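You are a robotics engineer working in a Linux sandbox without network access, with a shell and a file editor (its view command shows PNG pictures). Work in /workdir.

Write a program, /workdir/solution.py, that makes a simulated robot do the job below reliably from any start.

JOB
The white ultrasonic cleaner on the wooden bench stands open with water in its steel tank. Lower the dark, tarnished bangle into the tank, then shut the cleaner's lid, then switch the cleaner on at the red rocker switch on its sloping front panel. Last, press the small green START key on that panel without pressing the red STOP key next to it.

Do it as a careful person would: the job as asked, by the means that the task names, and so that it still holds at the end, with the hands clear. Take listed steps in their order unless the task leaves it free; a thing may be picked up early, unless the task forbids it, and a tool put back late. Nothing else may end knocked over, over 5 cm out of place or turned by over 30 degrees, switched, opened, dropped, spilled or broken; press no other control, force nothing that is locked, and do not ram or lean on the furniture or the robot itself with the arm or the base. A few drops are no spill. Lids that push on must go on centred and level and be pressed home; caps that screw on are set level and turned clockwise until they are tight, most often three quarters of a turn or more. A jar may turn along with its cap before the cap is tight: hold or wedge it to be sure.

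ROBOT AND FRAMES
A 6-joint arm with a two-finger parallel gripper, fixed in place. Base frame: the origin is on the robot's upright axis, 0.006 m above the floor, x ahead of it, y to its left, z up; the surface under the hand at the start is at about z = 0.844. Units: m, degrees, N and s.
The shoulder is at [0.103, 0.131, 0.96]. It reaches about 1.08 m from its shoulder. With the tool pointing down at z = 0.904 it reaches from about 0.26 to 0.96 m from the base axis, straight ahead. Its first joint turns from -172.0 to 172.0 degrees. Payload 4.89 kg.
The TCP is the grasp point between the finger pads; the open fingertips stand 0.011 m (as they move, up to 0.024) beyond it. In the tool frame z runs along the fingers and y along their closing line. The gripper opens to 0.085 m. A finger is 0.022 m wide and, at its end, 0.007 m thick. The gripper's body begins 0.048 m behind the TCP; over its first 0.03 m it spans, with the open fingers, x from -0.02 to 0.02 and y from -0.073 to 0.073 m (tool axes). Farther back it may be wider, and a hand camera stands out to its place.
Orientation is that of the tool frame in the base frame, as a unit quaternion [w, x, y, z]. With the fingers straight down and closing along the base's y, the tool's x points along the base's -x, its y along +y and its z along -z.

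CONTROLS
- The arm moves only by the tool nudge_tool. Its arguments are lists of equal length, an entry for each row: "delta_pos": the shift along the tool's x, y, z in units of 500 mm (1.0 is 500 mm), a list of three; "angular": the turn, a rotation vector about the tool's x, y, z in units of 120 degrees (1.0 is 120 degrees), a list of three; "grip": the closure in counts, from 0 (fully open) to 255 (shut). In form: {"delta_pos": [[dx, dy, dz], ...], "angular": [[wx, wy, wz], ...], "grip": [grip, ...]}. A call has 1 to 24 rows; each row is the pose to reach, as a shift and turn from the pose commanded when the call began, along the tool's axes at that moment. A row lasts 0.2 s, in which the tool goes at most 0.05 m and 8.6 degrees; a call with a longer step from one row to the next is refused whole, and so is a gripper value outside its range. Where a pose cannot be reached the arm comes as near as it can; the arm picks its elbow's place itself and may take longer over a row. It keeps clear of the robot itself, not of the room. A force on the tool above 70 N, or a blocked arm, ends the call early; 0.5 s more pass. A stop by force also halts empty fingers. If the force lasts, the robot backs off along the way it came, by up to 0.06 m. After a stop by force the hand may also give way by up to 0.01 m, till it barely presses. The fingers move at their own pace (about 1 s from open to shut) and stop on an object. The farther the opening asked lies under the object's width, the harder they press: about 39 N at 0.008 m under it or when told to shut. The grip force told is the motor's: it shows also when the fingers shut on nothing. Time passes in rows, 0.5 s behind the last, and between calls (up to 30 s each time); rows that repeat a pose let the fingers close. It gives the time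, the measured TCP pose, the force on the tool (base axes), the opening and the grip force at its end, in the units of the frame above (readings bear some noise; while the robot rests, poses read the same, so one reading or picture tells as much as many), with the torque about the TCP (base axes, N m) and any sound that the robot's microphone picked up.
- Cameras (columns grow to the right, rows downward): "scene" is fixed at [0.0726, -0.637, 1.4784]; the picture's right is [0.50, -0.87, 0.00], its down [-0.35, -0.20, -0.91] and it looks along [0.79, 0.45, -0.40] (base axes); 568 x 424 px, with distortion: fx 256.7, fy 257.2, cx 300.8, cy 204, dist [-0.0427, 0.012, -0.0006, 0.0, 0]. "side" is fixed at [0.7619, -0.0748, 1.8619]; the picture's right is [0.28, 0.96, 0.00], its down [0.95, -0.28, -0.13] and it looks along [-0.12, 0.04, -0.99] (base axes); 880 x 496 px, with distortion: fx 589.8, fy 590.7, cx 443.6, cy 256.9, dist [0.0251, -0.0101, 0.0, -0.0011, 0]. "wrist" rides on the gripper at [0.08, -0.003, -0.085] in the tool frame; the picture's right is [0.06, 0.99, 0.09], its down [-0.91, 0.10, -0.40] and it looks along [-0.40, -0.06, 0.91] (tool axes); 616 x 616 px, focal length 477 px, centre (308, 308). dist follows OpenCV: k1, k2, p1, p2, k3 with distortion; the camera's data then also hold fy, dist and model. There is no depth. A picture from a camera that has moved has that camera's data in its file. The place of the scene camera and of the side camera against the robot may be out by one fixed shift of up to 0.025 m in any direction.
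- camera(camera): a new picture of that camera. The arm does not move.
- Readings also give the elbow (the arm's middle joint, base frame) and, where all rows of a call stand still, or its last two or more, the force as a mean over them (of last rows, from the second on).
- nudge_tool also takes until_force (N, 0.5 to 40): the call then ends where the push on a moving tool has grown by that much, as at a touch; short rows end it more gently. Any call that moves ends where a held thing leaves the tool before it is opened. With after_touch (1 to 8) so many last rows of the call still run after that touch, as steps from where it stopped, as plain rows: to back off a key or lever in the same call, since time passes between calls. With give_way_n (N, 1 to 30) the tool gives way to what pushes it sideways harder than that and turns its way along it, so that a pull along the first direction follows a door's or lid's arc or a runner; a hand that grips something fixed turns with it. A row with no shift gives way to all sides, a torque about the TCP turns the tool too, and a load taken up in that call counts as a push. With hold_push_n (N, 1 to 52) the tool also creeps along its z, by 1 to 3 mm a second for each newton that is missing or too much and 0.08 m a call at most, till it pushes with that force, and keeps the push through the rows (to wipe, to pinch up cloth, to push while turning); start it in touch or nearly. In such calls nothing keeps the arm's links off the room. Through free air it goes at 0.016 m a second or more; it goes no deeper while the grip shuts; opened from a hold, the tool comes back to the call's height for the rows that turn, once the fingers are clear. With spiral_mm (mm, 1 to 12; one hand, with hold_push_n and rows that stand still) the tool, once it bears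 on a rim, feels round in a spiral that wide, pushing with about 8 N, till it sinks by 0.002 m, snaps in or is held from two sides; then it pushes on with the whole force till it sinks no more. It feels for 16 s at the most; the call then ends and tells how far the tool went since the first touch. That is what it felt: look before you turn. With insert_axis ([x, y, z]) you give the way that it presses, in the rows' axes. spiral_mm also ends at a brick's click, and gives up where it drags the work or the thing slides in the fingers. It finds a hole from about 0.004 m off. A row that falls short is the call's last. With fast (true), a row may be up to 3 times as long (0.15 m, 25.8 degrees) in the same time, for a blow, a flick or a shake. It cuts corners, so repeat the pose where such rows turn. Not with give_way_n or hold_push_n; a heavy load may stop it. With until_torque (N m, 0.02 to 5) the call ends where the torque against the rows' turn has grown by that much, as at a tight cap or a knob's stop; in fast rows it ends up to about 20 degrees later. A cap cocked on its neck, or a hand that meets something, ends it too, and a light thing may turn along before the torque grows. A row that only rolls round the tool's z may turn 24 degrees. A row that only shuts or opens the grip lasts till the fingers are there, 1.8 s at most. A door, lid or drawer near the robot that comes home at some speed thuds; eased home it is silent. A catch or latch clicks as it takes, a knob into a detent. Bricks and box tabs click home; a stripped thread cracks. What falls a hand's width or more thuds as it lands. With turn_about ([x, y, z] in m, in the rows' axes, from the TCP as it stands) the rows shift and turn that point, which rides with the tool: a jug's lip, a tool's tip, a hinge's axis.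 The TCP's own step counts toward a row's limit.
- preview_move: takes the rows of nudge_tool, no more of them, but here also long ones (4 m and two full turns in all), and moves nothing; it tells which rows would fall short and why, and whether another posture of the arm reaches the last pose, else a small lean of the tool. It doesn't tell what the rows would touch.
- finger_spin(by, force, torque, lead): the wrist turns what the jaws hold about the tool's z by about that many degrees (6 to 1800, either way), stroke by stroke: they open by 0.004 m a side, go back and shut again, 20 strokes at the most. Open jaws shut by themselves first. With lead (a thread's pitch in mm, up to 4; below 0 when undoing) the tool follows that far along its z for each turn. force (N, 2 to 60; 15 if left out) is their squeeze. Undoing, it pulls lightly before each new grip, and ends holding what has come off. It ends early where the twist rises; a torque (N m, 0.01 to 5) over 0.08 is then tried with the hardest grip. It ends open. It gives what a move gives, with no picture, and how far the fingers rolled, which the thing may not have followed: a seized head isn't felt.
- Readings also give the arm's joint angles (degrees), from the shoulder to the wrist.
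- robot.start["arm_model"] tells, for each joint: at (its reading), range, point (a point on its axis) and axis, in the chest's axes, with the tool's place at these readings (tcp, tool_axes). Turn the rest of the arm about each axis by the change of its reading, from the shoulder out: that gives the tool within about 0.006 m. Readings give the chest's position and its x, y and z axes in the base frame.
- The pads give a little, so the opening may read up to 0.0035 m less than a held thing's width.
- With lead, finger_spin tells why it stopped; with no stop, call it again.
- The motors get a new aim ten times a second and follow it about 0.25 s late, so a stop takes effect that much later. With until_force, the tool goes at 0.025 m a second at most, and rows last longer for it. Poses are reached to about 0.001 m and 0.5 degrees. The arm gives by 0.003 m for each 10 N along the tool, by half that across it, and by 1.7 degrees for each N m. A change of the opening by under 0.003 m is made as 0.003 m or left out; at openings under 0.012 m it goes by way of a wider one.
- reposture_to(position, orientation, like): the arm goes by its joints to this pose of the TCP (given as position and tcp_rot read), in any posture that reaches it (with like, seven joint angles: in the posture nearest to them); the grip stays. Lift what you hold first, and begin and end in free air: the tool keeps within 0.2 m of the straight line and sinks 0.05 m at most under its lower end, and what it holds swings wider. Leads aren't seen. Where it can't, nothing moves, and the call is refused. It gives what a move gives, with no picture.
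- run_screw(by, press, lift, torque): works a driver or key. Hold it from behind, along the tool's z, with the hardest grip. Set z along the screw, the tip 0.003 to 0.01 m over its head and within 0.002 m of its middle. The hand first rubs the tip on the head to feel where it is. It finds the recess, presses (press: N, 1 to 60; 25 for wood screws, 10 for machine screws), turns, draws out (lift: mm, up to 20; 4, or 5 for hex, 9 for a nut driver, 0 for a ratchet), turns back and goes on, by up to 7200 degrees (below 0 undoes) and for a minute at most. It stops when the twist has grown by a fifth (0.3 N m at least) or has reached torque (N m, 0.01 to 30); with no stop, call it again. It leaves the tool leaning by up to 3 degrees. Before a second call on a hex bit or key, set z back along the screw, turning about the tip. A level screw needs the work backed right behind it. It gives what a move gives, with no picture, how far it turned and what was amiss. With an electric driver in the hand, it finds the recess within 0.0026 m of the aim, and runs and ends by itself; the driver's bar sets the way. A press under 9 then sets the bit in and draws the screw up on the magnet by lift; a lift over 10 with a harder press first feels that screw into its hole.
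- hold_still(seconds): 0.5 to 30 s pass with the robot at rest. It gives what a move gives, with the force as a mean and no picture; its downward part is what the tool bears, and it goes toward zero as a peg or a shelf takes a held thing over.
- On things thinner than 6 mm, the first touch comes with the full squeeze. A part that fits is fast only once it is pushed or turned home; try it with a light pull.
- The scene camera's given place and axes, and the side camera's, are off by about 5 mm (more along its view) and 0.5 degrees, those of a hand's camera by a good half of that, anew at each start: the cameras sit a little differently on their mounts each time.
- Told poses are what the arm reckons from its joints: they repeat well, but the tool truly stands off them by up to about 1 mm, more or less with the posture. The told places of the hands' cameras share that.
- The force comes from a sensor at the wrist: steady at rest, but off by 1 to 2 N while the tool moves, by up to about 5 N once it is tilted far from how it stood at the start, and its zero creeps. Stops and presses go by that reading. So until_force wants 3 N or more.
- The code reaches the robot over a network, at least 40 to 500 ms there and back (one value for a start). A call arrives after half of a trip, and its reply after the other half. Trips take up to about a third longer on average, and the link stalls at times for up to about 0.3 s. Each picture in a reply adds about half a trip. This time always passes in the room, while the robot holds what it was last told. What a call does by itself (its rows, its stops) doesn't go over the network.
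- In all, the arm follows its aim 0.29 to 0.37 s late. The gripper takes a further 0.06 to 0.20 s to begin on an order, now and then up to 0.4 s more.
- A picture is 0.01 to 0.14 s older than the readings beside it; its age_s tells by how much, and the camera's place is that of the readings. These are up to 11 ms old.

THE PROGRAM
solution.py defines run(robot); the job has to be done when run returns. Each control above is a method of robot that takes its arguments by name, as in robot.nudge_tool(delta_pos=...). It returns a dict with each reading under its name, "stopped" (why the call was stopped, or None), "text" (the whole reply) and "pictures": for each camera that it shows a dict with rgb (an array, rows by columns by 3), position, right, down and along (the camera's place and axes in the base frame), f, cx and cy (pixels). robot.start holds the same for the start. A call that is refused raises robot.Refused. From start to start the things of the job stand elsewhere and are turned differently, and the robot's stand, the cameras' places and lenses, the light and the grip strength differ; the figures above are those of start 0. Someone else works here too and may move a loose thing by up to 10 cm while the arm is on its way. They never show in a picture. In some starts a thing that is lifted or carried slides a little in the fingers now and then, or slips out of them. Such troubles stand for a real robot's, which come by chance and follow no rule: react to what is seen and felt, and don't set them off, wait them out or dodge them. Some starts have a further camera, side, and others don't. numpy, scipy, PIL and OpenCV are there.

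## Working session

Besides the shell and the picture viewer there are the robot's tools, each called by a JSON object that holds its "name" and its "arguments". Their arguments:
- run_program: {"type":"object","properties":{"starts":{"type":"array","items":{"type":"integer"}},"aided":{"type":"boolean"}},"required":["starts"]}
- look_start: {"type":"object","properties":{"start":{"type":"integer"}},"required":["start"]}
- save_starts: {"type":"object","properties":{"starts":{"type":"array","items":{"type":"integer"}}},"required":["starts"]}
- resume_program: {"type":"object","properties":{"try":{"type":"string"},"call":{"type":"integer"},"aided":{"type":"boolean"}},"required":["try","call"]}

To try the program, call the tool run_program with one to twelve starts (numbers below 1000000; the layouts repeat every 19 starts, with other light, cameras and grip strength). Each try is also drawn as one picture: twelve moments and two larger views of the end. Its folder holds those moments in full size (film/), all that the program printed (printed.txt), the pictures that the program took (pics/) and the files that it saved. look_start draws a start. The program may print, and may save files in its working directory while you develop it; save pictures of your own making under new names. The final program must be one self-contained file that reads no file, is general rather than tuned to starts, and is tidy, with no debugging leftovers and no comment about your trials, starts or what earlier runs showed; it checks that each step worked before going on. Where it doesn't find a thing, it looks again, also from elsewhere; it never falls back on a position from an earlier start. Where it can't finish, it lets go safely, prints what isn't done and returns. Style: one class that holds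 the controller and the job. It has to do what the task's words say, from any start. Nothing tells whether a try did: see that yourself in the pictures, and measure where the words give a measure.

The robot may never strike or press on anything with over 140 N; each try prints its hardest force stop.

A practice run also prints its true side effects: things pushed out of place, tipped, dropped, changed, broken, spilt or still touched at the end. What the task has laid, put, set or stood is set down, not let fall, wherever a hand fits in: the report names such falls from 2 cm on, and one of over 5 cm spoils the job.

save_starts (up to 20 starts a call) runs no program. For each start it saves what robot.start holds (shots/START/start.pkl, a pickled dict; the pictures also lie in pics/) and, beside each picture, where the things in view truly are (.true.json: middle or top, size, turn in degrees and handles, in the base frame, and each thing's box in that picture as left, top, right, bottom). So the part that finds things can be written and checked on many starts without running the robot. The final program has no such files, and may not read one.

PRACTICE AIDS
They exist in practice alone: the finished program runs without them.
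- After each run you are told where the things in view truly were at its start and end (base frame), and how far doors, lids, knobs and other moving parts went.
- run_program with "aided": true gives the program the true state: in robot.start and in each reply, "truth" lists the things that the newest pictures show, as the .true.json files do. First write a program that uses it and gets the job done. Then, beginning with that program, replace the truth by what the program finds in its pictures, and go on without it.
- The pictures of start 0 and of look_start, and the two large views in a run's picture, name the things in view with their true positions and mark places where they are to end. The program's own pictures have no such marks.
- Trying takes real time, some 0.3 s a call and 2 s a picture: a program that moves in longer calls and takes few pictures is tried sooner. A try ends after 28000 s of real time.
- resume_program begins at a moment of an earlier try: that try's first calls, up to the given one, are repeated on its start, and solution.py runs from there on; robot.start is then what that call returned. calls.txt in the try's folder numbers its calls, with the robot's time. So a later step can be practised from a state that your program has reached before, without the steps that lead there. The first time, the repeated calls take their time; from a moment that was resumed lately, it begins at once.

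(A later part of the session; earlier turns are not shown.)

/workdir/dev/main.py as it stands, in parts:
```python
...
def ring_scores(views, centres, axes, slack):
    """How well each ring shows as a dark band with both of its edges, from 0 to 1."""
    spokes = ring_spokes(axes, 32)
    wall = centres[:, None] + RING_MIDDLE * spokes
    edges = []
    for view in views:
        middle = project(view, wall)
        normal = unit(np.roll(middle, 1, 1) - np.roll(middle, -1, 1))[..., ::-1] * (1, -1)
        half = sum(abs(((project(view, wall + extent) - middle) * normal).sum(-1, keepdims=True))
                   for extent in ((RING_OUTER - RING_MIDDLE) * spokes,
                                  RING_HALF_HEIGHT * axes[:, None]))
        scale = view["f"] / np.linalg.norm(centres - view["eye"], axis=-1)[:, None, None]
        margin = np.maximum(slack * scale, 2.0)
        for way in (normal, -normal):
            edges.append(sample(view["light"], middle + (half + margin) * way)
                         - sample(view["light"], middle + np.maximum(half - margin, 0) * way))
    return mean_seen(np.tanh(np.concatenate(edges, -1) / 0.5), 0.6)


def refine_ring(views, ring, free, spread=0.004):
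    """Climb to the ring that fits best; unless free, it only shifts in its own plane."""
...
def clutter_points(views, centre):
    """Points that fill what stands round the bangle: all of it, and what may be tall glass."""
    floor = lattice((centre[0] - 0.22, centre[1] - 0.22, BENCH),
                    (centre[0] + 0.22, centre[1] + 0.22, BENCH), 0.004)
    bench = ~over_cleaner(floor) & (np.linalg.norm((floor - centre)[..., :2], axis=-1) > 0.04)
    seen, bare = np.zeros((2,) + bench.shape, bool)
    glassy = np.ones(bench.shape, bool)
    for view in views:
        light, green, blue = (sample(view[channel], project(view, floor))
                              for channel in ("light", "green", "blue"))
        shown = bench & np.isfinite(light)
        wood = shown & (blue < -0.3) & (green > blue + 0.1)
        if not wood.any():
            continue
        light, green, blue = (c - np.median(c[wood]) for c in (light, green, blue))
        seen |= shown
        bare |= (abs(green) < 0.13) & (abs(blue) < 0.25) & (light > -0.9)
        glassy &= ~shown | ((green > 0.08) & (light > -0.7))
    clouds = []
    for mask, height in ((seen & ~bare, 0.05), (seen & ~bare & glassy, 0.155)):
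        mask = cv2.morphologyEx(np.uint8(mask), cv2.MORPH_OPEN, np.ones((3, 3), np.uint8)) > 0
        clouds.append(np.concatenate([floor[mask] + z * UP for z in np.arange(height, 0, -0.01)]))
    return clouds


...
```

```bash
    def panel_shows(self, sign):
        """Whether the sign holds in a view that is known to show the whole panel."""
        for heading, lean in ((-5, 8), (-40, 12), (-80, -5)):
            for view in self.look(PANEL_MIDDLE, 0.28, (heading, lean)):
                marks = find_marks(view, 0.003)
                corners = np.array([(0.094, -0.07, 0.02), (0.094, 0.04, 0.02)])
                clear = np.isfinite(sample(view["light"], project(view, np.linspace(*corners))))
                if {"start", "stop"} <= set(marks) and clear.all():
                    return sign(view)
        raise RuntimeError("the panel can't be read")

    def press(self, spot, sign):
        """Press a spot with the shut fingertips' rear edge, harder till the sign shows."""
        rotation = attitude(0)
        touching = spot + (0.011, 0, tip_length(0))
        self.open_to(0)
        for force in (12, 24, 40):
            self.travel((touching + 0.025 * PANEL_OUT, rotation))
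            if not self.move((touching + 0.004 * PANEL_OUT, rotation), until_force=force):
                self.move((touching - (0.012 + 0.0003 * force) * PANEL_OUT, rotation),
                          step=0.0012, until_force=force)
            self.go((touching + 0.025 * PANEL_OUT, rotation))
            if self.panel_shows(sign):
                return True
        return False

    def switch_on(self):
        if not (self.panel_shows(display_shows_text)
                or self.press(ROCKER_ON_END, display_shows_text)):
            raise RuntimeError("the display stays blank after the rocker was pressed")

    def press_start(self):
        if not self.press(START_TOP, lamp_is_lit):
            raise RuntimeError("the lamp stays dark after START was pressed")


def run(robot):
    CleanerJob(robot).run()
E
cat > trace.py <<'E'


# ======== development tracing
import pickle, time, traceback
np.set_printoptions(precision=4, suppress=True, linewidth=200)
LOG = []; DATA = []
def _fmt(v):
    if isinstance(v, dict):
        if 'pose' in v:
            R = v['pose'][1]; return 'grasp(h=%.0f tilt=%.0f off=%s cost=%.2f)' % (np.degrees(np.arctan2(R[1, 0], R[0, 0])), np.degrees(np.arccos(-R[2, 2])), v['offset'], v['cost'])
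        return 'view'
    if isinstance(v, (list, tuple)): return '(' + ','.join(_fmt(x) for x in v) + ')'
    if isinstance(v, np.ndarray): return str(v) if v.ndim == 1 and v.size < 12 else 'arr%s' % (v.shape,)
    if isinstance(v, (float, np.floating)): return '%.3f' % v
    return getattr(v, '__name__', None) or ('' if isinstance(v, CleanerJob) else str(v)[:70])
def _wrap(f):
    def g(*a, **k):
        t = time.process_time(); r = f(*a, **k)
        LOG.append('%s%s -> %s  [%.1fs pic%d]' % (f.__name__, _fmt(a), _fmt(r), time.process_time() - t, len(DATA) - 1)); return r
    g.__name__ = f.__name__
    return g
for _n in 'spot_cleaner lid_angle flat_ring leaning_ring display_shows_text lamp_is_lit'.split(): globals()[_n] = _wrap(globals()[_n])
for _n in 'measure_cleaner plan_grasp track take lower_into_tank release'.split():
    if hasattr(CleanerJob, _n): setattr(CleanerJob, _n, _wrap(getattr(CleanerJob, _n)))
class Spy:
    def __init__(s, r): s.r = r; s.start = r.start; s.Refused = r.Refused; s.T = {}
    def __getattr__(s, n): return getattr(s.r, n)
    def nudge_tool(s, **k):
        rep = s.r.nudge_tool(**k); j = s.job
        std = ('clock', 'position', 'tcp_rot', 'wrist_force', 'grip_width', 'grasp_force', 'joint angles', 'elbow', 'joints allow', 'chest', 'torque', 'mean force')
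        ex = [l.replace('the force on the tool changed by as much as was asked', 'TOUCH').split(';')[0] for l in rep['text'].split('\n') if not l.startswith(std)]
        LOG.append('  . t=%.1f n=%d %s %s w=%.4f gf=%.0f q6=%.0f el=%.0f %s' % (rep['clock'], len(k['grip']), k.get('until_force', ''), j.from_base(rep['position']), rep['grip_width'], rep['grasp_force'], rep['joint angles'][6], rep['joint angles'][3], ex or ''))
        return rep
    def camera(s, **k):
        rep = s.r.camera(**k); j = s.job
        t = rep.get('truth')
        if t:
            for x in (t['things'] if isinstance(t, dict) else t): s.T[x['name']] = x
        if k['camera'] == 'wrist':
            DATA.append(dict(pic=rep['pictures']['wrist'], fit=j.fit.copy(), pose=j.pose, w=j.reading['grip_width'], T=dict(s.T), tag='/'.join(f.name for f in traceback.extract_stack()[-6:-2] if f.name != 'g')))
        return rep
JOB = CleanerJob
def run(robot):
    spy = Spy(robot); job = spy.job = JOB(spy)
    try: job.run()
    finally:
        LOG.append('fit %s' % job.fit)
        open('log.txt', 'w').write('\n'.join(LOG) + '\n')
        for d in DATA: d['pic'] = dict(d['pic'], rgb=cv2.imencode('.png', d['pic']['rgb'])[1])
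        pickle.dump(DATA, open('data.pkl', 'wb'))
E
cat > mk.sh <<'E'
# usage: mk.sh [extra files]  -> builds solution.py from main.py plus dev trailers
cd /workdir/dev; cat main.py "$@" > ../solution.py
E
cat p1_head.py p2_geom.py p3_see.py p4_job.py > main.py; mkdir -p old; mv p?_*.py old/
cat > t3.py <<'E'
from lib import *
from main import *
import time
D=load();ims=[]
for k,L in D.items():
    o,C,yaw=frame(L[1]['T']);tr=np.r_[o,np.degrees(yaw),np.zeros(6)]
    sg=[(v,find_marks(in_frame(v,tr),0.009)) for v in [make_view(d['pic']) for d in L[:5]]];f,_=fit_cleaner(sg,tr)
    F=turn(UP,f[3]);V={};TT={}
    for d in L:
        if d['tag'] not in V: V[d['tag']]=without_hand(in_frame(make_view(d['pic']),f),((d['p']-f[:3])@F,F.T@d['R']),0.085 if d['w']==0 else 0.07 if d['tag']=='grip' else 0);TT[d['tag']]=(np.array(d['T']['bangle']['centre'])-o)@C if 'bangle' in d['T'] else None
    t=time.time();s,r=flat_ring([V['a'],V['hi']],np.array([0.25,-0.04,0]),0.2);t=time.time()-t
    out=[round(s,2),np.round(1000*(r[0]-TT['hi'])[:2]),round(t,1)]
    for tag in('hover','grip','in1'):
        s2,r2=refine_ring([V[tag]],(TT[tag]+[0.003,0.003,0],UP),False,0.005);out+=[tag,round(s2,2),np.round(1000*(r2[0]-TT[tag])[:2])]
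    print(k,*out,'lid',L[1]['T']['ultrasonic cleaner lid']['now'],lid_angle([V['survey']]),lid_angle([V['top']]))
    lo,ta=clutter_points([V['a'],V['b'],V['hi']],r[0])
    im=L[1]['pic']['rgb'].copy();im[np.isnan(V['a']['light'])]+=np.uint8([0,50,0])
    for P,c in((lo,(255,0,255)),(ta,(0,255,255))):
        for p in project(V['a'],P[P[:,2]<BENCH+0.0101]): cv2.circle(im,tuple(np.int32(p)),1,c,-1)
    ims.append(cv2.resize(im,(400,400),interpolation=cv2.INTER_AREA))
save('a.jpg',grid(ims,4))
E
python3 t3.py
```

```text
004_start0 0.7 [ 1. -0.] 0.1 hover 0.72 [ 2. -0.] grip 0.64 [ 2. -0.] in1 0.83 [ 1. -1.] lid 100.0 100.75 101.25Traceback (most recent call last):
  File "/workdir/dev/t3.py", line 19, in <module>
    for p in project(V['a'],P[P[:,2]<BENCH+0.0101]): cv2.circle(im,tuple(np.int32(p)),1,c,-1)
                              ~^^^^^
IndexError: index 2 is out of bounds for axis 1 with size 1
```

View /workdir/viz/a.jpg

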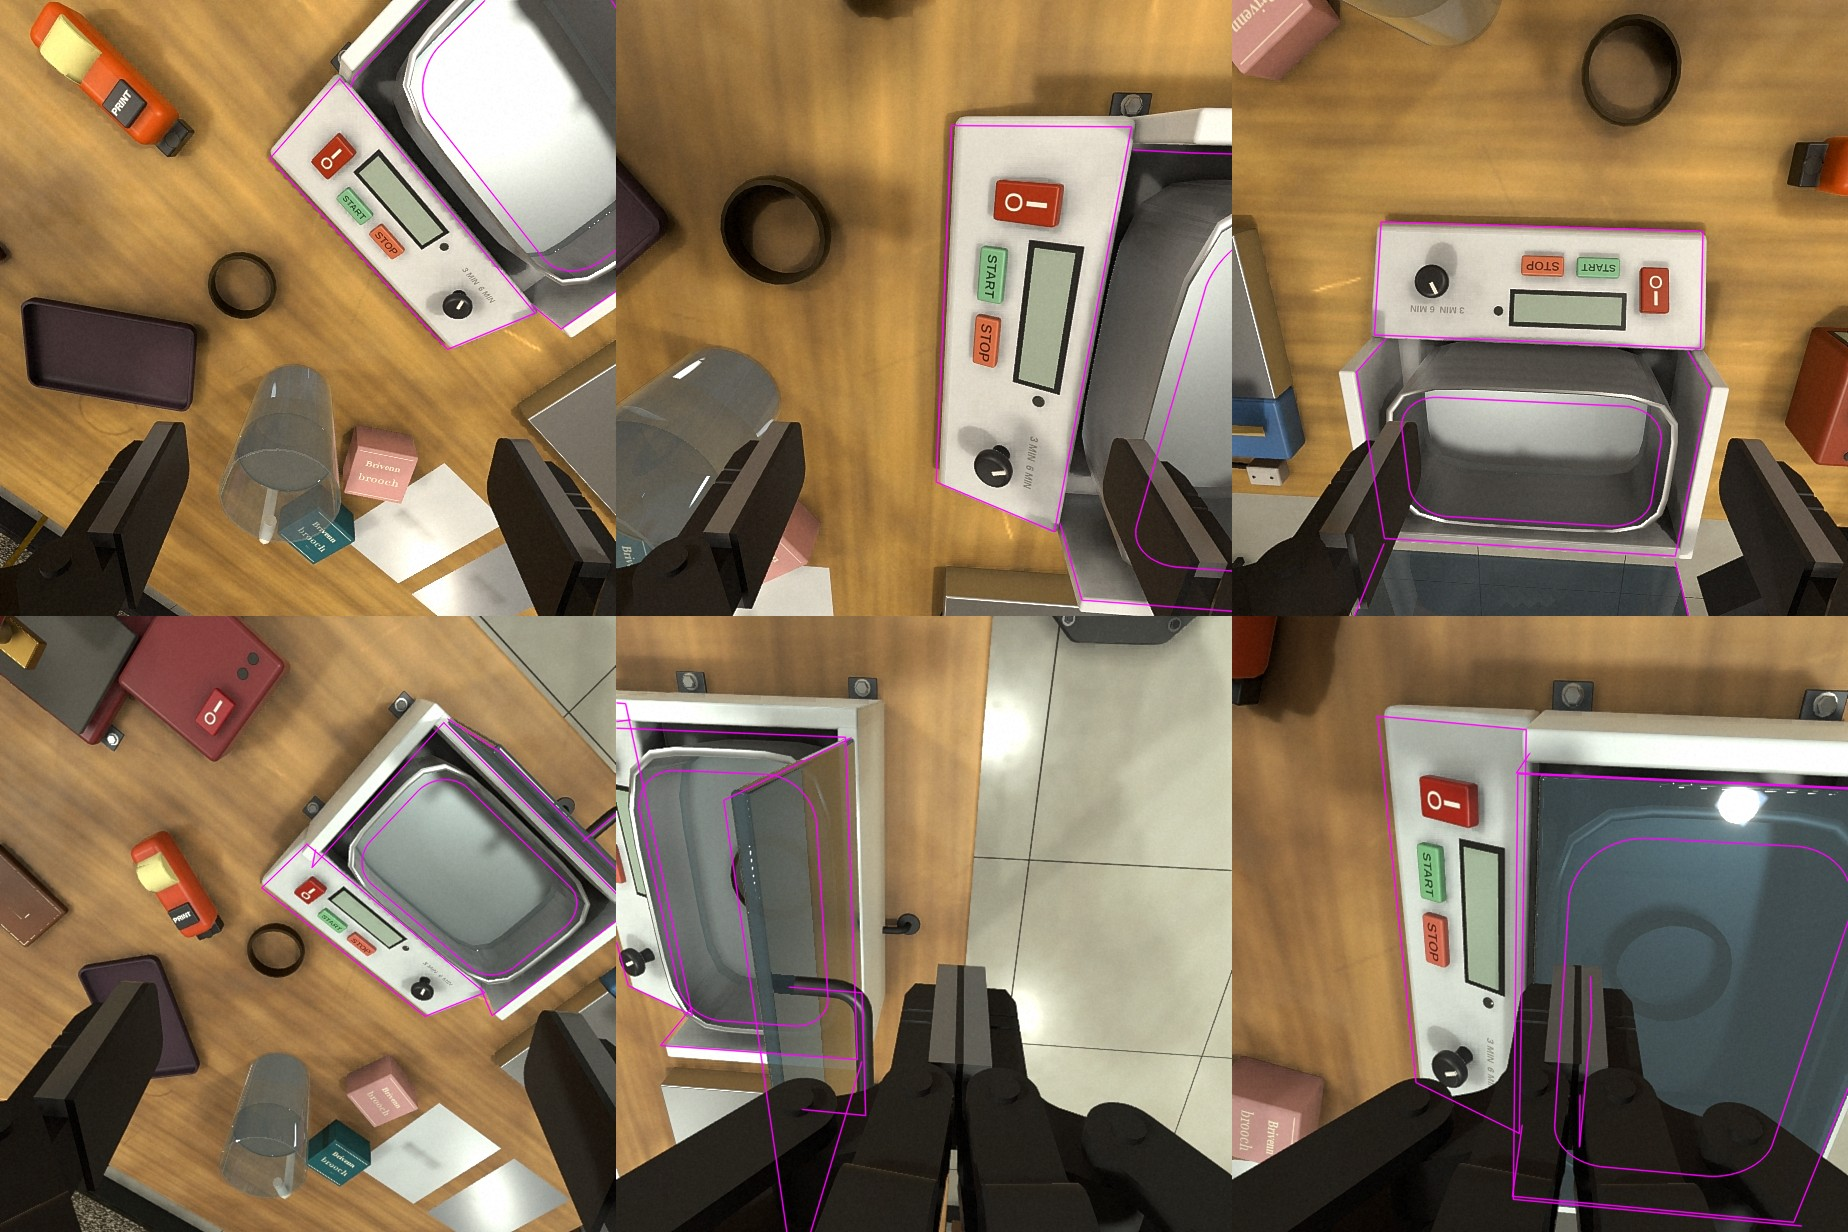

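```bash
cd /workdir/dev; sed -i 's/(centre\[0\] + 0.22, centre\[1\] + 0.22, BENCH), 0.004)/(centre[0] + 0.22, centre[1] + 0.22, BENCH), 0.004)[:, :, 0]/; s|np.tanh(np.concatenate(edges, -1) / 0.5)|np.tanh(np.concatenate(edges, -1) / 0.35)|' main.py
cat >> t3.py <<'E'
import main
for ri,ro,hh in ((0.032,0.035,0.009),(0.033,0.035,0.009),(0.031,0.035,0.009),(0.0325,0.0348,0.009),(0.032,0.035,0.008)):
    main.RING_INNER,main.RING_OUTER,main.RING_HALF_HEIGHT,main.RING_MIDDLE=ri,ro,hh,(ri+ro)/2
    r1=refine_ring([V['hover'],V['hi'],V['b']],r,True)[1]
    print(ri,ro,hh,[round(ring_scores([V[t]],r1[0][None],r1[1][None],0.0003)[0],2) for t in('a','b','hi','hover')],r1)
E
python3 t3.py
```

```text
004_start0 0.81 [ 1. -0.] 0.1 hover 0.8 [ 2. -0.] grip 0.73 [ 2. -0.] in1 0.91 [ 1. -0.] lid 100.0 100.75 101.25
004_start1 0.84 [ 0. -0.] 0.1 hover 0.82 [ 2. -0.] grip 0.71 [ 1. -1.] in1 0.83 [ 2. -0.] lid 88.6 89.25 None
004_start11 0.91 [0. 0.] 0.1 hover 0.66 [2. 2.] grip 0.7 [3. 0.] in1 0.95 [ 0. -0.] lid 91.2 91.75 91.0
004_start12 0.78 [ 0. -0.] 0.1 hover 0.78 [ 2. -0.] grip 0.69 [3. 1.] in1 0.81 [ 2. -0.] lid 98.0 98.5 None
004_start15 0.87 [-0. -0.] 0.1 hover 0.81 [2. 0.] grip 0.68 [ 4. -0.] in1 0.87 [ 2. -0.] lid 88.4 88.75 None
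004_start18 0.84 [-0.  0.] 0.1 hover 0.74 [2. 0.] grip 0.54 [ 2. -4.] in1 0.77 [2. 0.] lid 91.6 92.25 92.0
004_start2 0.85 [-1. -0.] 0.1 hover 0.74 [-1.  0.] grip 0.52 [-3.  4.] in1 0.84 [ 1. -0.] lid 90.3 91.0 90.5
004_start3 0.85 [-0. -0.] 0.1 hover 0.82 [2. 0.] grip 0.63 [3. 1.] in1 0.93 [1. 0.] lid 100.0 100.5 101.25
004_start4 0.89 [-0.  0.] 0.1 hover 0.82 [2. 0.] grip 0.72 [2. 1.] in1 0.91 [ 1. -0.] lid 94.1 94.75 94.5
004_start6 0.87 [-0.  1.] 0.1 hover 0.8 [2. 0.] grip 0.55 [-1.  3.] in1 0.85 [ 2. -0.] lid 100.0 100.5 101.5
004_start7 0.85 [-0. -0.] 0.1 hover 0.79 [-1. -0.] grip 0.45 [-0. -2.] in1 0.85 [ 2. -1.] lid 94.2 95.0 95.25
004_start8 0.84 [-0.  1.] 0.1 hover 0.82 [2. 1.] grip 0.61 [3. 0.] in1 0.81 [ 1. -0.] lid 88.6 None None
0.032 0.035 0.009 [np.float64(0.89), np.float64(0.69), np.float64(0.78), np.float64(0.75)] (array([ 0.2253, -0.0645, -0.0293]), array([ 0.0506, -0.0047,  0.9987]))
0.033 0.035 0.009 [np.float64(0.78), np.float64(0.55), np.float64(0.73), np.float64(0.69)] (array([ 0.2247, -0.0644, -0.0308]), array([0.0213, 0.0034, 0.9998]))
0.031 0.035 0.009 [np.float64(0.89), np.float64(0.62), np.float64(0.86), np.float64(0.67)] (array([ 0.2245, -0.0644, -0.0278]), array([ 0.0106, -0.0087,  0.9999]))
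0.0325 0.0348 0.009 [np.float64(0.88), np.float64(0.68), np.float64(0.75), np.float64(0.74)] (array([ 0.2252, -0.0645, -0.0295]), array([0.0497, 0.0088, 0.9987]))
0.032 0.035 0.008 [np.float64(0.89), np.float64(0.69), np.float64(0.79), np.float64(0.75)] (array([ 0.2252, -0.0645, -0.0294]), array([ 0.0542, -0.0025,  0.9985]))
```

```bash
cd /workdir && cat dev/mk.sh && cat dev/trace.py && wc -l dev/main.py && sed -n 1,420p dev/main.py
```

```text
# usage: mk.sh [extra files]  -> builds solution.py from main.py plus dev trailers
cd /workdir/dev; cat main.py "$@" > ../solution.py


# ======== development tracing
import pickle, time, traceback
np.set_printoptions(precision=4, suppress=True, linewidth=200)
LOG = []; DATA = []
def _fmt(v):
        if 'pose' in v:
            R = v['pose'][1]; return 'grasp(h=%.0f tilt=%.0f off=%s cost=%.2f)' % (np.degrees(np.arctan2(R[1, 0], R[0, 0])), np.degrees(np.arccos(-R[2, 2])), v['offset'], v['cost'])
        return 'view'
    if isinstance(v, (list, tuple)): return '(' + ','.join(_fmt(x) for x in v) + ')'
    if isinstance(v, np.ndarray): return str(v) if v.ndim == 1 and v.size < 12 else 'arr%s' % (v.shape,)
    if isinstance(v, (float, np.floating)): return '%.3f' % v
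    return getattr(v, '__name__', None) or ('' if isinstance(v, CleanerJob) else str(v)[:70])
def _wrap(f):
    def g(*a, **k):
        t = time.process_time(); r = f(*a, **k)
        LOG.append('%s%s -> %s  [%.1fs pic%d]' % (f.__name__, _fmt(a), _fmt(r), time.process_time() - t, len(DATA) - 1)); return r
    g.__name__ = f.__name__
    return g
for _n in 'spot_cleaner lid_angle flat_ring leaning_ring display_shows_text lamp_is_lit'.split(): globals()[_n] = _wrap(globals()[_n])
for _n in 'measure_cleaner plan_grasp track take lower_into_tank release'.split():
    if hasattr(CleanerJob, _n): setattr(CleanerJob, _n, _wrap(getattr(CleanerJob, _n)))
class Spy:
    def __init__(s, r): s.r = r; s.start = r.start; s.Refused = r.Refused; s.T = {}
    def __getattr__(s, n): return getattr(s.r, n)
    def nudge_tool(s, **k):
        rep = s.r.nudge_tool(**k); j = s.job
        std = ('clock', 'position', 'tcp_rot', 'wrist_force', 'grip_width', 'grasp_force', 'joint angles', 'elbow', 'joints allow', 'chest', 'torque', 'mean force')
        ex = [l.replace('the force on the tool changed by as much as was asked', 'TOUCH').split(';')[0] for l in rep['text'].split('\n') if not l.startswith(std)]
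        LOG.append('  . t=%.1f n=%d %s %s w=%.4f gf=%.0f q6=%.0f el=%.0f %s' % (rep['clock'], len(k['grip']), k.get('until_force', ''), j.from_base(rep['position']), rep['grip_width'], rep['grasp_force'], rep['joint angles'][6], rep['joint angles'][3], ex or ''))
        return rep
    def camera(s, **k):
        rep = s.r.camera(**k); j = s.job
        t = rep.get('truth')
        if t:
            for x in (t['things'] if isinstance(t, dict) else t): s.T[x['name']] = x
        if k['camera'] == 'wrist':
            DATA.append(dict(pic=rep['pictures']['wrist'], fit=j.fit.copy(), pose=j.pose, w=j.reading['grip_width'], T=dict(s.T), tag='/'.join(f.name for f in traceback.extract_stack()[-6:-2] if f.name != 'g')))
        return rep
JOB = CleanerJob
def run(robot):
    spy = Spy(robot); job = spy.job = JOB(spy)
    try: job.run()
    finally:
        LOG.append('fit %s' % job.fit)
        open('log.txt', 'w').write('\n'.join(LOG) + '\n')
        for d in DATA: d['pic'] = dict(d['pic'], rgb=cv2.imencode('.png', d['pic']['rgb'])[1])
        pickle.dump(DATA, open('data.pkl', 'wb'))
910 dev/main.py
"""Put the bangle into the ultrasonic cleaner, shut the lid, switch on and press START.

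Everything is found with the wrist camera. Once the cleaner is found, all places are in its
frame: the origin in the middle of the tank's floor, x toward the control panel, y along the
hinge, z up. A pose is a pair of position and rotation matrix; a ring is a pair of centre and
axis. Lengths are in metres, angles in degrees, forces in newtons.
"""
import itertools

import cv2
import numpy as np
from scipy.optimize import least_squares
from scipy.spatial import cKDTree
from scipy.spatial.transform import Rotation

FRONT, SIDE, UP = np.eye(3)

# The robot.
HUB_AHEAD, UPPER_ARM, FOREARM = 0.06, 0.425, 0.392
WRIST_ASIDE, WRIST_LINK, WRIST_TO_TCP = 0.134, 0.1, 0.242
ROLL_LIMIT = 172
FULL_OPENING = 0.085
CAMERA_AT = np.array([0.08, 0.0, -0.083])
CAMERA_AIM = np.array([-0.309, 0.0, 0.951])  # a line of sight that passes the fingers

# The search, in the base frame: the rough height of the panel, and range, bearing and the
# hand's heading against that bearing for each look.
SEARCH_LEVEL = 0.885
SEARCH_LOOKS = ((0.76, -8, -170), (0.72, -8, -50), (0.70, 20, -50), (0.70, -35, -50),
                (0.95, -8, -90), (0.50, 0, -90), (0.65, 50, -90), (0.65, -65, -90))

# The cleaner's shape.
BENCH = -0.0345
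HINGE = np.array([-0.0837, 0.0, 0.0798])
LID_LENGTH, LID_HALF_WIDTH, LID_HALF_THICKNESS, LID_WIDEST = 0.161, 0.12, 0.003, 100
HANDLE_ALONG, HANDLE_OFF, HANDLE_HALF_WIDTH = 0.130, 0.031, 0.035
PANEL_OUT = np.array([np.sin(np.radians(25)), 0.0, np.cos(np.radians(25))])
PANEL_DOWN = np.cross(SIDE, PANEL_OUT)
MARKS = {  # middle; size down the slope and across it
    "start": (np.array([0.1378, -0.048, 0.0010]), (0.016, 0.034)),
    "stop": (np.array([0.1378, -0.004, 0.0010]), (0.016, 0.034)),
    "rocker": (np.array([0.1237, -0.092, 0.0103]), (0.036, 0.022)),
    "display": (np.array([0.1062, -0.025, 0.0137]), (0.029, 0.092)),
    "lamp": (np.array([0.1035, 0.030, 0.0150]), (0.008, 0.008)),
}
PANEL_MIDDLE = np.array([0.12, -0.03, 0.008])
ROCKER_ON_END = np.array([0.1125, -0.092, 0.0215])
START_TOP = np.array([0.1385, -0.048, 0.0045])

# The bangle's shape.
RING_INNER, RING_OUTER, RING_HALF_HEIGHT = 0.032, 0.035, 0.009
RING_MIDDLE = (RING_INNER + RING_OUTER) / 2

# The hand leans this far toward the panel in the tank, so that the wrist clears the open lid.
TANK_LEAN = 18
CARRY_HEIGHT, OVER_CLUTTER, OVER_LID = 0.135, 0.16, 0.30


# ---------------------------------------------------------------- geometry and pictures

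def unit(v):
    return v / np.maximum(np.linalg.norm(v, axis=-1, keepdims=True), 1e-9)


def turn(axis, degrees):
    return Rotation.from_rotvec(np.asarray(axis, float) * degrees, degrees=True).as_matrix()


def attitude(heading, lean=0.0):
    """Fingers down, the camera toward the heading, the hand leaning that way by lean."""
    return turn(UP, heading) @ turn(SIDE, lean) @ np.diag([1.0, -1.0, -1.0])


def lattice(low, high, pitch):
    ticks = [np.linspace(a, b, int(np.ceil((b - a) / pitch)) + 1) for a, b in zip(low, high)]
    return np.stack(np.meshgrid(*ticks, indexing="ij"), -1)


def mean_seen(values, least_share):
    """The mean along the last axis without the NaNs; lessened where too few are left."""
    seen = np.isfinite(values).sum(-1)
    return np.nansum(values, -1) / np.maximum(seen, least_share * values.shape[-1])


def tip_length(opening):
    """How far the fingertips stand beyond the TCP: they swing forward as they shut."""
    return np.sqrt(0.057 ** 2 - (opening / 2 - 0.006) ** 2) - 0.0332


def hand_boxes(opening):
    """Boxes in the tool frame round the fingertips, the fingers, their links and the body."""
    gap, tip = opening / 2, tip_length(opening)
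    parts = ((0.011, gap, gap + 0.008, tip - 0.018, tip),
             (0.013, gap, gap + 0.017, tip - 0.04, tip - 0.018),
             (0.02, gap - 0.004, gap + 0.031, tip - 0.06, tip - 0.04),
             (0.02, 0.0, 0.073, -0.078, tip - 0.06),
             (0.038, 0.0, 0.045, -0.16, -0.078))
    return [(np.array([-x, min(side * inner, side * outer), back]),
             np.array([x, max(side * inner, side * outer), end]))
            for x, inner, outer, back, end in parts for side in (-1, 1)]


def hand_points(opening):
    camera = (CAMERA_AT + (-0.03, -0.025, -0.05), CAMERA_AT + (0.038, 0.025, 0.01))
    return np.concatenate([lattice(low, high, 0.012).reshape(-1, 3)
                           for low, high in hand_boxes(opening) + [camera]])


def make_view(picture):
    """A pinhole view with logarithmic colours, in which shade only adds a constant."""
    rgb = cv2.GaussianBlur(np.asarray(picture["rgb"], np.float32), (0, 0), 0.8)
    log = np.log(rgb + 8)
    return {"eye": np.array(picture["position"], float),
            "axes": np.array([picture[k] for k in ("right", "down", "along")], float),
            "f": picture["f"], "centre": np.array([picture["cx"], picture["cy"]]) - 0.5,
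            "light": np.log(rgb.mean(2) + 8),
            "green": log[..., 1] - log[..., 0],
            "blue": log[..., 2] - log[..., 0]}


def in_frame(view, fit):
    """The view in the cleaner's frame.

    A fit holds the cleaner's x, y, z and heading in the base frame, and then the shift
    and the turn by which the camera sits off its told place on the hand.
    """
    frame = turn(UP, fit[3])
    return dict(view, eye=(view["eye"] + fit[4:7] @ view["axes"] - fit[:3]) @ frame,
                axes=turn(fit[7:10], 1) @ view["axes"] @ frame)


def project(view, points):
    local = (points - view["eye"]) @ view["axes"].T
    return view["centre"] + view["f"] * local[..., :2] / np.maximum(local[..., 2:], 1e-4)


def on_level(view, pixel, z):
    ray = np.append((pixel - view["centre"]) / view["f"], 1) @ view["axes"]
    return view["eye"] + ray * (z - view["eye"][2]) / min(ray[2], -1e-3)


def sample(image, pixels):
    """The image's values at these pixels, NaN outside of it."""
    flat = np.clip(pixels, -9, 9999).reshape(-1, 2).astype(np.float32)
    padded = np.pad(flat, ((0, -len(flat) % 1024), (0, 0))).reshape(-1, 1024, 2)
    values = cv2.remap(image, padded, None, cv2.INTER_LINEAR, borderValue=float("nan"))
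    return values.ravel()[:len(flat)].reshape(pixels.shape[:-1])


def without_hand(view, pose, opening):
    """The view with NaN where it shows the robot's own hand."""
    mask = np.zeros(view["light"].shape, np.uint8)
    for low, high in hand_boxes(opening):
        points = pose[0] + lattice(low - 0.002, high + 0.002, 0.02).reshape(-1, 3) @ pose[1].T
        points = points[(points - view["eye"]) @ view["axes"][2] > 0.01]
        if len(points) > 2:
            cv2.fillConvexPoly(mask, cv2.convexHull(np.int32(project(view, points))), 1)
    return dict(view, **{channel: np.where(mask, np.float32("nan"), view[channel])
                         for channel in ("light", "green", "blue")})


def blobs(mask, least):
    _, _, stats, middles = cv2.connectedComponentsWithStats(mask.astype(np.uint8))
    return [(m, s[cv2.CC_STAT_AREA]) for m, s in zip(middles[1:], stats[1:])
            if s[cv2.CC_STAT_AREA] >= least]


# ---------------------------------------------------------------- seeing the cleaner

def panel_grid(half_down, half_across, cell):
    rows, columns = round(half_down / cell), round(half_across / cell)
    return np.mgrid[-rows:rows + 1, -columns:columns + 1] * cell


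def panel_patch(view, channel, middle, grid):
    points = middle + grid[0][..., None] * PANEL_DOWN + grid[1][..., None] * SIDE
    return sample(view[channel], project(view, points))


def match_mark(view, name, search):
    """The pixel of a mark of the panel near where it is expected, and the match's quality."""
    cell, border = 0.0004, 0.003
    middle, (deep, wide) = MARKS[name]
    down, across = panel_grid(deep / 2 + border, wide / 2 + border, cell)
    inset = np.minimum(deep / 2 - abs(down), wide / 2 - abs(across))
    if name == "lamp":
        inset = deep / 2 - np.hypot(down, across)
    shape = (inset > 0) & (inset < (0.003 if name == "display" else 1))
    template = cv2.GaussianBlur(np.float32(shape if name == "start" else ~shape), (0, 0), 1.5)
    patch = panel_patch(view, "light" if name in ("display", "lamp") else "green", middle,
                        panel_grid(deep / 2 + border + search, wide / 2 + border + search, cell))
    if np.isnan(patch).any():
        return None, 0.0
    match = cv2.matchTemplate(patch, template, cv2.TM_CCOEFF_NORMED)
    peak = np.unravel_index(match.argmax(), match.shape)
    shift = (np.array(peak) - (np.array(match.shape) - 1) / 2) * cell
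    return project(view, middle + shift[0] * PANEL_DOWN + shift[1] * SIDE), match.max()


def find_marks(view, search):
    matches = {name: match_mark(view, name, search) for name in MARKS}
    return {name: pixel for name, (pixel, quality) in matches.items() if quality > 0.6}


def fit_cleaner(sightings, guess):
    """Fit the cleaner's pose and the camera's mount to the marks; also the misfit in pixels."""
    mount_spread = np.array([0.003, 0.003, 0.006, 0.3, 0.3, 0.3])

    def misses(fit):
        out = []
        for view, marks in sightings:
            points = np.array([MARKS[name][0] for name in marks])
            out.append(project(in_frame(view, fit), points) - list(marks.values()))
        return np.concatenate(out).ravel()

    def residuals(fit):
        return np.concatenate([misses(fit) / 0.6, fit[4:] / mount_spread,
                               [(fit[2] - guess[2]) / 0.02]])

    fit = least_squares(residuals, guess, loss="soft_l1", f_scale=2.0, x_scale="jac").x
    return fit, np.abs(misses(fit)).mean()


def spot_cleaner(view, level):
    """Search a whole view for the panel: a green key with a red key at its side."""
    span = view["f"] / abs(view["eye"][2] - level)
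    small = np.clip(view["green"] * 80 + 160, 0, 255).astype(np.uint8)
    tint = (small - cv2.medianBlur(small, int(0.03 * span) * 2 + 1).astype(np.float32)) / 80
    least, most = 0.00008 * span ** 2, 0.0012 * span ** 2
    greens, reds = ([on_level(view, middle, level) for middle, area in blobs(mask, least)
                     if area < most] for mask in (tint > 0.17, tint < -0.25))
    found = []
    for green in greens:
        for red in reds:
            step = red - green
            if not 0.034 < np.linalg.norm(step) < 0.054:
                continue
            heading = np.degrees(np.arctan2(-step[0], step[1]))
            origin = green - turn(UP, heading) @ MARKS["start"][0]
            fit = np.concatenate([origin, [heading], np.zeros(6)])
            for search, needed in ((0.010, 3), (0.005, 4)):
                marks = find_marks(in_frame(view, fit), search)
                if len(marks) < needed:
                    break
                fit, misfit = fit_cleaner([(view, marks)], fit)
            else:
                if misfit < 1.5:
                    found.append((misfit - len(marks), fit))
    return min(found, key=lambda item: item[0])[1] if found else None


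def display_shows_text(view):
    patch = panel_patch(view, "light", MARKS["display"][0], panel_grid(0.007, 0.036, 0.0005))
    return np.mean(patch < np.nanpercentile(patch, 85) - 0.6) > 0.1


def lamp_is_lit(view):
    grid = panel_grid(0.007, 0.007, 0.0005)
    patch = panel_patch(view, "light", MARKS["lamp"][0], grid)
    radius = np.hypot(*grid)
    return np.nanmedian(patch[radius < 0.003]) > np.nanmedian(patch[radius > 0.006]) - 0.25


def on_lid(angle, along, across, off):
    """Points given along the lid from its hinge, across it and off its outer face."""
    return HINGE + np.stack(np.broadcast_arrays(along, across, off), -1) @ turn(SIDE, angle)


def lid_angle(views):
    """The lid's angle as told by its dark handle, or None where that isn't seen."""
    bend = np.radians(np.linspace(15, 165, 24))
    across = HANDLE_HALF_WIDTH * np.sign(np.cos(bend)) * np.sqrt(abs(np.cos(bend)))
    off = HANDLE_OFF * np.sqrt(np.sin(bend))
    angles = np.arange(-2, LID_WIDEST + 4, 0.5)
    handles = np.array([on_lid(angle, HANDLE_ALONG, across, off) for angle in angles])
    contrasts = []
    for view in views:
        pixels = project(view, handles)
        scale = view["f"] / np.linalg.norm(handles - view["eye"], axis=-1, keepdims=True)
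        aside = unit(np.gradient(pixels, axis=1))[..., ::-1] * (1, -1) * scale
        left, bar_left, bar_right, right = (sample(view["light"], pixels + d * aside)
                                            for d in (-0.007, -0.002, 0.002, 0.007))
        contrasts.append(np.tanh(np.minimum(left - bar_left, right - bar_right) / 0.3))
    scores = mean_seen(np.concatenate(contrasts, -1), 0.8 / len(views))
    if scores.max() < 0.4:
        return None
    near = (scores > 0.8 * scores.max()) & (abs(angles - angles[scores.argmax()]) < 5)
    return angles[near].mean()


def cleaner_points():
    """Points that fill the housing, the tank's wall, the panel and its controls."""
    points = lattice((-0.09, -0.134, BENCH), (0.167, 0.134, 0.08), 0.004).reshape(-1, 3)
    x, y, z = points.T
    over_panel = (points - MARKS["display"][0]) @ PANEL_OUT
    from_core = np.hypot(np.maximum(abs(x) - 0.025, 0), np.maximum(abs(y) - 0.065, 0))
    solid = (x > 0.08) & (over_panel < 0)
    solid |= (x < 0.082) & ((abs(y) > 0.118) | (x < -0.075))
    solid |= (abs(from_core - 0.031 - 0.13 * z) < 0.003) & (z < 0.073)
    solid |= (np.hypot(x - 0.128, y - 0.083) < 0.018) & (over_panel < 0.03)
    for name, height in (("start", 0.006), ("stop", 0.006), ("rocker", 0.011)):
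        middle, (deep, wide) = MARKS[name]
        solid |= ((abs((points - middle) @ PANEL_DOWN) < deep / 2)
                  & (abs(y - middle[1]) < wide / 2) & (over_panel < height))
    return points[solid]


def lid_points(angle):
    plate = lattice((0, -LID_HALF_WIDTH, 0), (LID_LENGTH, LID_HALF_WIDTH, 0), 0.006)
    handle = lattice((HANDLE_ALONG, -HANDLE_HALF_WIDTH, 0),
                     (HANDLE_ALONG, HANDLE_HALF_WIDTH, HANDLE_OFF), 0.006)
    return on_lid(angle, *np.concatenate([plate.reshape(-1, 3), handle.reshape(-1, 3)]).T)


def in_tank(point):
    return abs(point[0]) < 0.05 and abs(point[1]) < 0.09 and point[2] < 0.045


def over_cleaner(points):
    return (abs(points[..., 0] - 0.04) < 0.135) & (abs(points[..., 1]) < 0.145)


# ---------------------------------------------------------------- seeing the bangle

def ring_spokes(axes, count):
    """Unit vectors from the centres of rings with these axes to places round their walls."""
    first = unit(np.cross(axes, (0.6, 0.8, 0.0)))[..., None, :]
    second = np.cross(axes[..., None, :], first)
    angles = np.linspace(0, 2 * np.pi, count, endpoint=False)[:, None]
    return np.cos(angles) * first + np.sin(angles) * second


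def ring_scores(views, centres, axes, slack):
    """How well each ring shows as a dark band with both of its edges, from 0 to 1."""
    spokes = ring_spokes(axes, 32)
    wall = centres[:, None] + RING_MIDDLE * spokes
    edges = []
    for view in views:
        middle = project(view, wall)
        normal = unit(np.roll(middle, 1, 1) - np.roll(middle, -1, 1))[..., ::-1] * (1, -1)
        half = sum(abs(((project(view, wall + extent) - middle) * normal).sum(-1, keepdims=True))
                   for extent in ((RING_OUTER - RING_MIDDLE) * spokes,
                                  RING_HALF_HEIGHT * axes[:, None]))
        scale = view["f"] / np.linalg.norm(centres - view["eye"], axis=-1)[:, None, None]
        margin = np.maximum(slack * scale, 2.0)
        for way in (normal, -normal):
            edges.append(sample(view["light"], middle + (half + margin) * way)
                         - sample(view["light"], middle + np.maximum(half - margin, 0) * way))
    return mean_seen(np.tanh(np.concatenate(edges, -1) / 0.35), 0.6)


def refine_ring(views, ring, free, spread=0.004):
    """Climb to the ring that fits best; unless free, it only shifts in its own plane."""
    random = np.random.default_rng(0)
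    centre, axis = ring
    for size in spread * 0.72 ** np.arange(10):
        shifts, tilts = random.normal(0, size, (2, 300 if free else 80, 3))
        shifts[0] = tilts[0] = 0
        if not free:
            shifts, tilts = shifts - np.outer(shifts @ axis, axis), 0 * tilts
        centres, axes = centre + shifts, unit(axis + tilts / RING_OUTER)
        best = np.argsort(-ring_scores(views, centres, axes, max(size, 0.001)))[:3]
        centre, axis = centres[best].mean(0), unit(axes[best].mean(0))
    score = ring_scores(views, centre[None], axis[None], 0.0015)[0]
    return score, (centre, axis if axis[2] > 0 else -axis)


def dark_share(views, points):
    """For each row of points, the share of its sightings that are much darker than usual."""
    shade = np.concatenate([np.nanmedian(view["light"][::4, ::4])
                            - sample(view["light"], project(view, points)) for view in views], -1)
    return mean_seen(np.where(np.isnan(shade), np.nan, shade > 0.4), 0.6)


def best_ring(views, centres, axes, free, tries):
    dark = dark_share(views, centres[:, None] + RING_MIDDLE * ring_spokes(axes, 12))
    keep = np.argsort(-dark)[:min(8000, np.count_nonzero(dark > 0.45))]
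    if not len(keep):
        return 0.0, None
    keep = keep[np.argsort(-ring_scores(views, centres[keep], axes[keep], 0.003))[:tries]]
    return max((refine_ring(views, (centres[i], axes[i]), free) for i in keep),
               key=lambda found: found[0])


def flat_ring(views, near, radius):
    """The best ring that lies flat on the bench or on the tank's floor, with its score."""
    reach = np.array([radius, radius, 0])
    centres = lattice(near - reach, near + reach, 0.003).reshape(-1, 3)
    tank = (abs(centres[:, 0]) < 0.025) & (abs(centres[:, 1]) < 0.065)
    centres[:, 2] = np.where(tank, 0, BENCH) + RING_HALF_HEIGHT
    centres = centres[tank | ~over_cleaner(centres)]
    return best_ring(views, centres, np.tile(UP, (len(centres), 1)), False, 3)


def leaning_ring(views, near, radius):
    """The best ring of any slant, through places that are dark in every view."""
    places = lattice((near[0] - radius, near[1] - radius, BENCH + 0.003),
                     (near[0] + radius, near[1] + radius, 0.1), 0.003).reshape(-1, 3)
    places = places[dark_share(views, places[:, None]) > 0.99]
    if len(places) < 20:
        return 0.0, None
    random = np.random.default_rng(0)
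    axes, ways = unit(random.normal(size=(2, 300000, 3)))
    centres = random.choice(places, len(axes)) + RING_MIDDLE * unit(np.cross(axes, ways))
    return best_ring(views, centres, axes, True, 8)


def clutter_points(views, centre):
    """Points that fill what stands round the bangle: all of it, and what may be tall glass."""
    floor = lattice((centre[0] - 0.22, centre[1] - 0.22, BENCH),
                    (centre[0] + 0.22, centre[1] + 0.22, BENCH), 0.004)[:, :, 0]
    bench = ~over_cleaner(floor) & (np.linalg.norm((floor - centre)[..., :2], axis=-1) > 0.04)
    seen, bare = np.zeros((2,) + bench.shape, bool)
    glassy = np.ones(bench.shape, bool)
    for view in views:
        light, green, blue = (sample(view[channel], project(view, floor))
                              for channel in ("light", "green", "blue"))
        shown = bench & np.isfinite(light)
        wood = shown & (blue < -0.3) & (green > blue + 0.1)
        if not wood.any():
```

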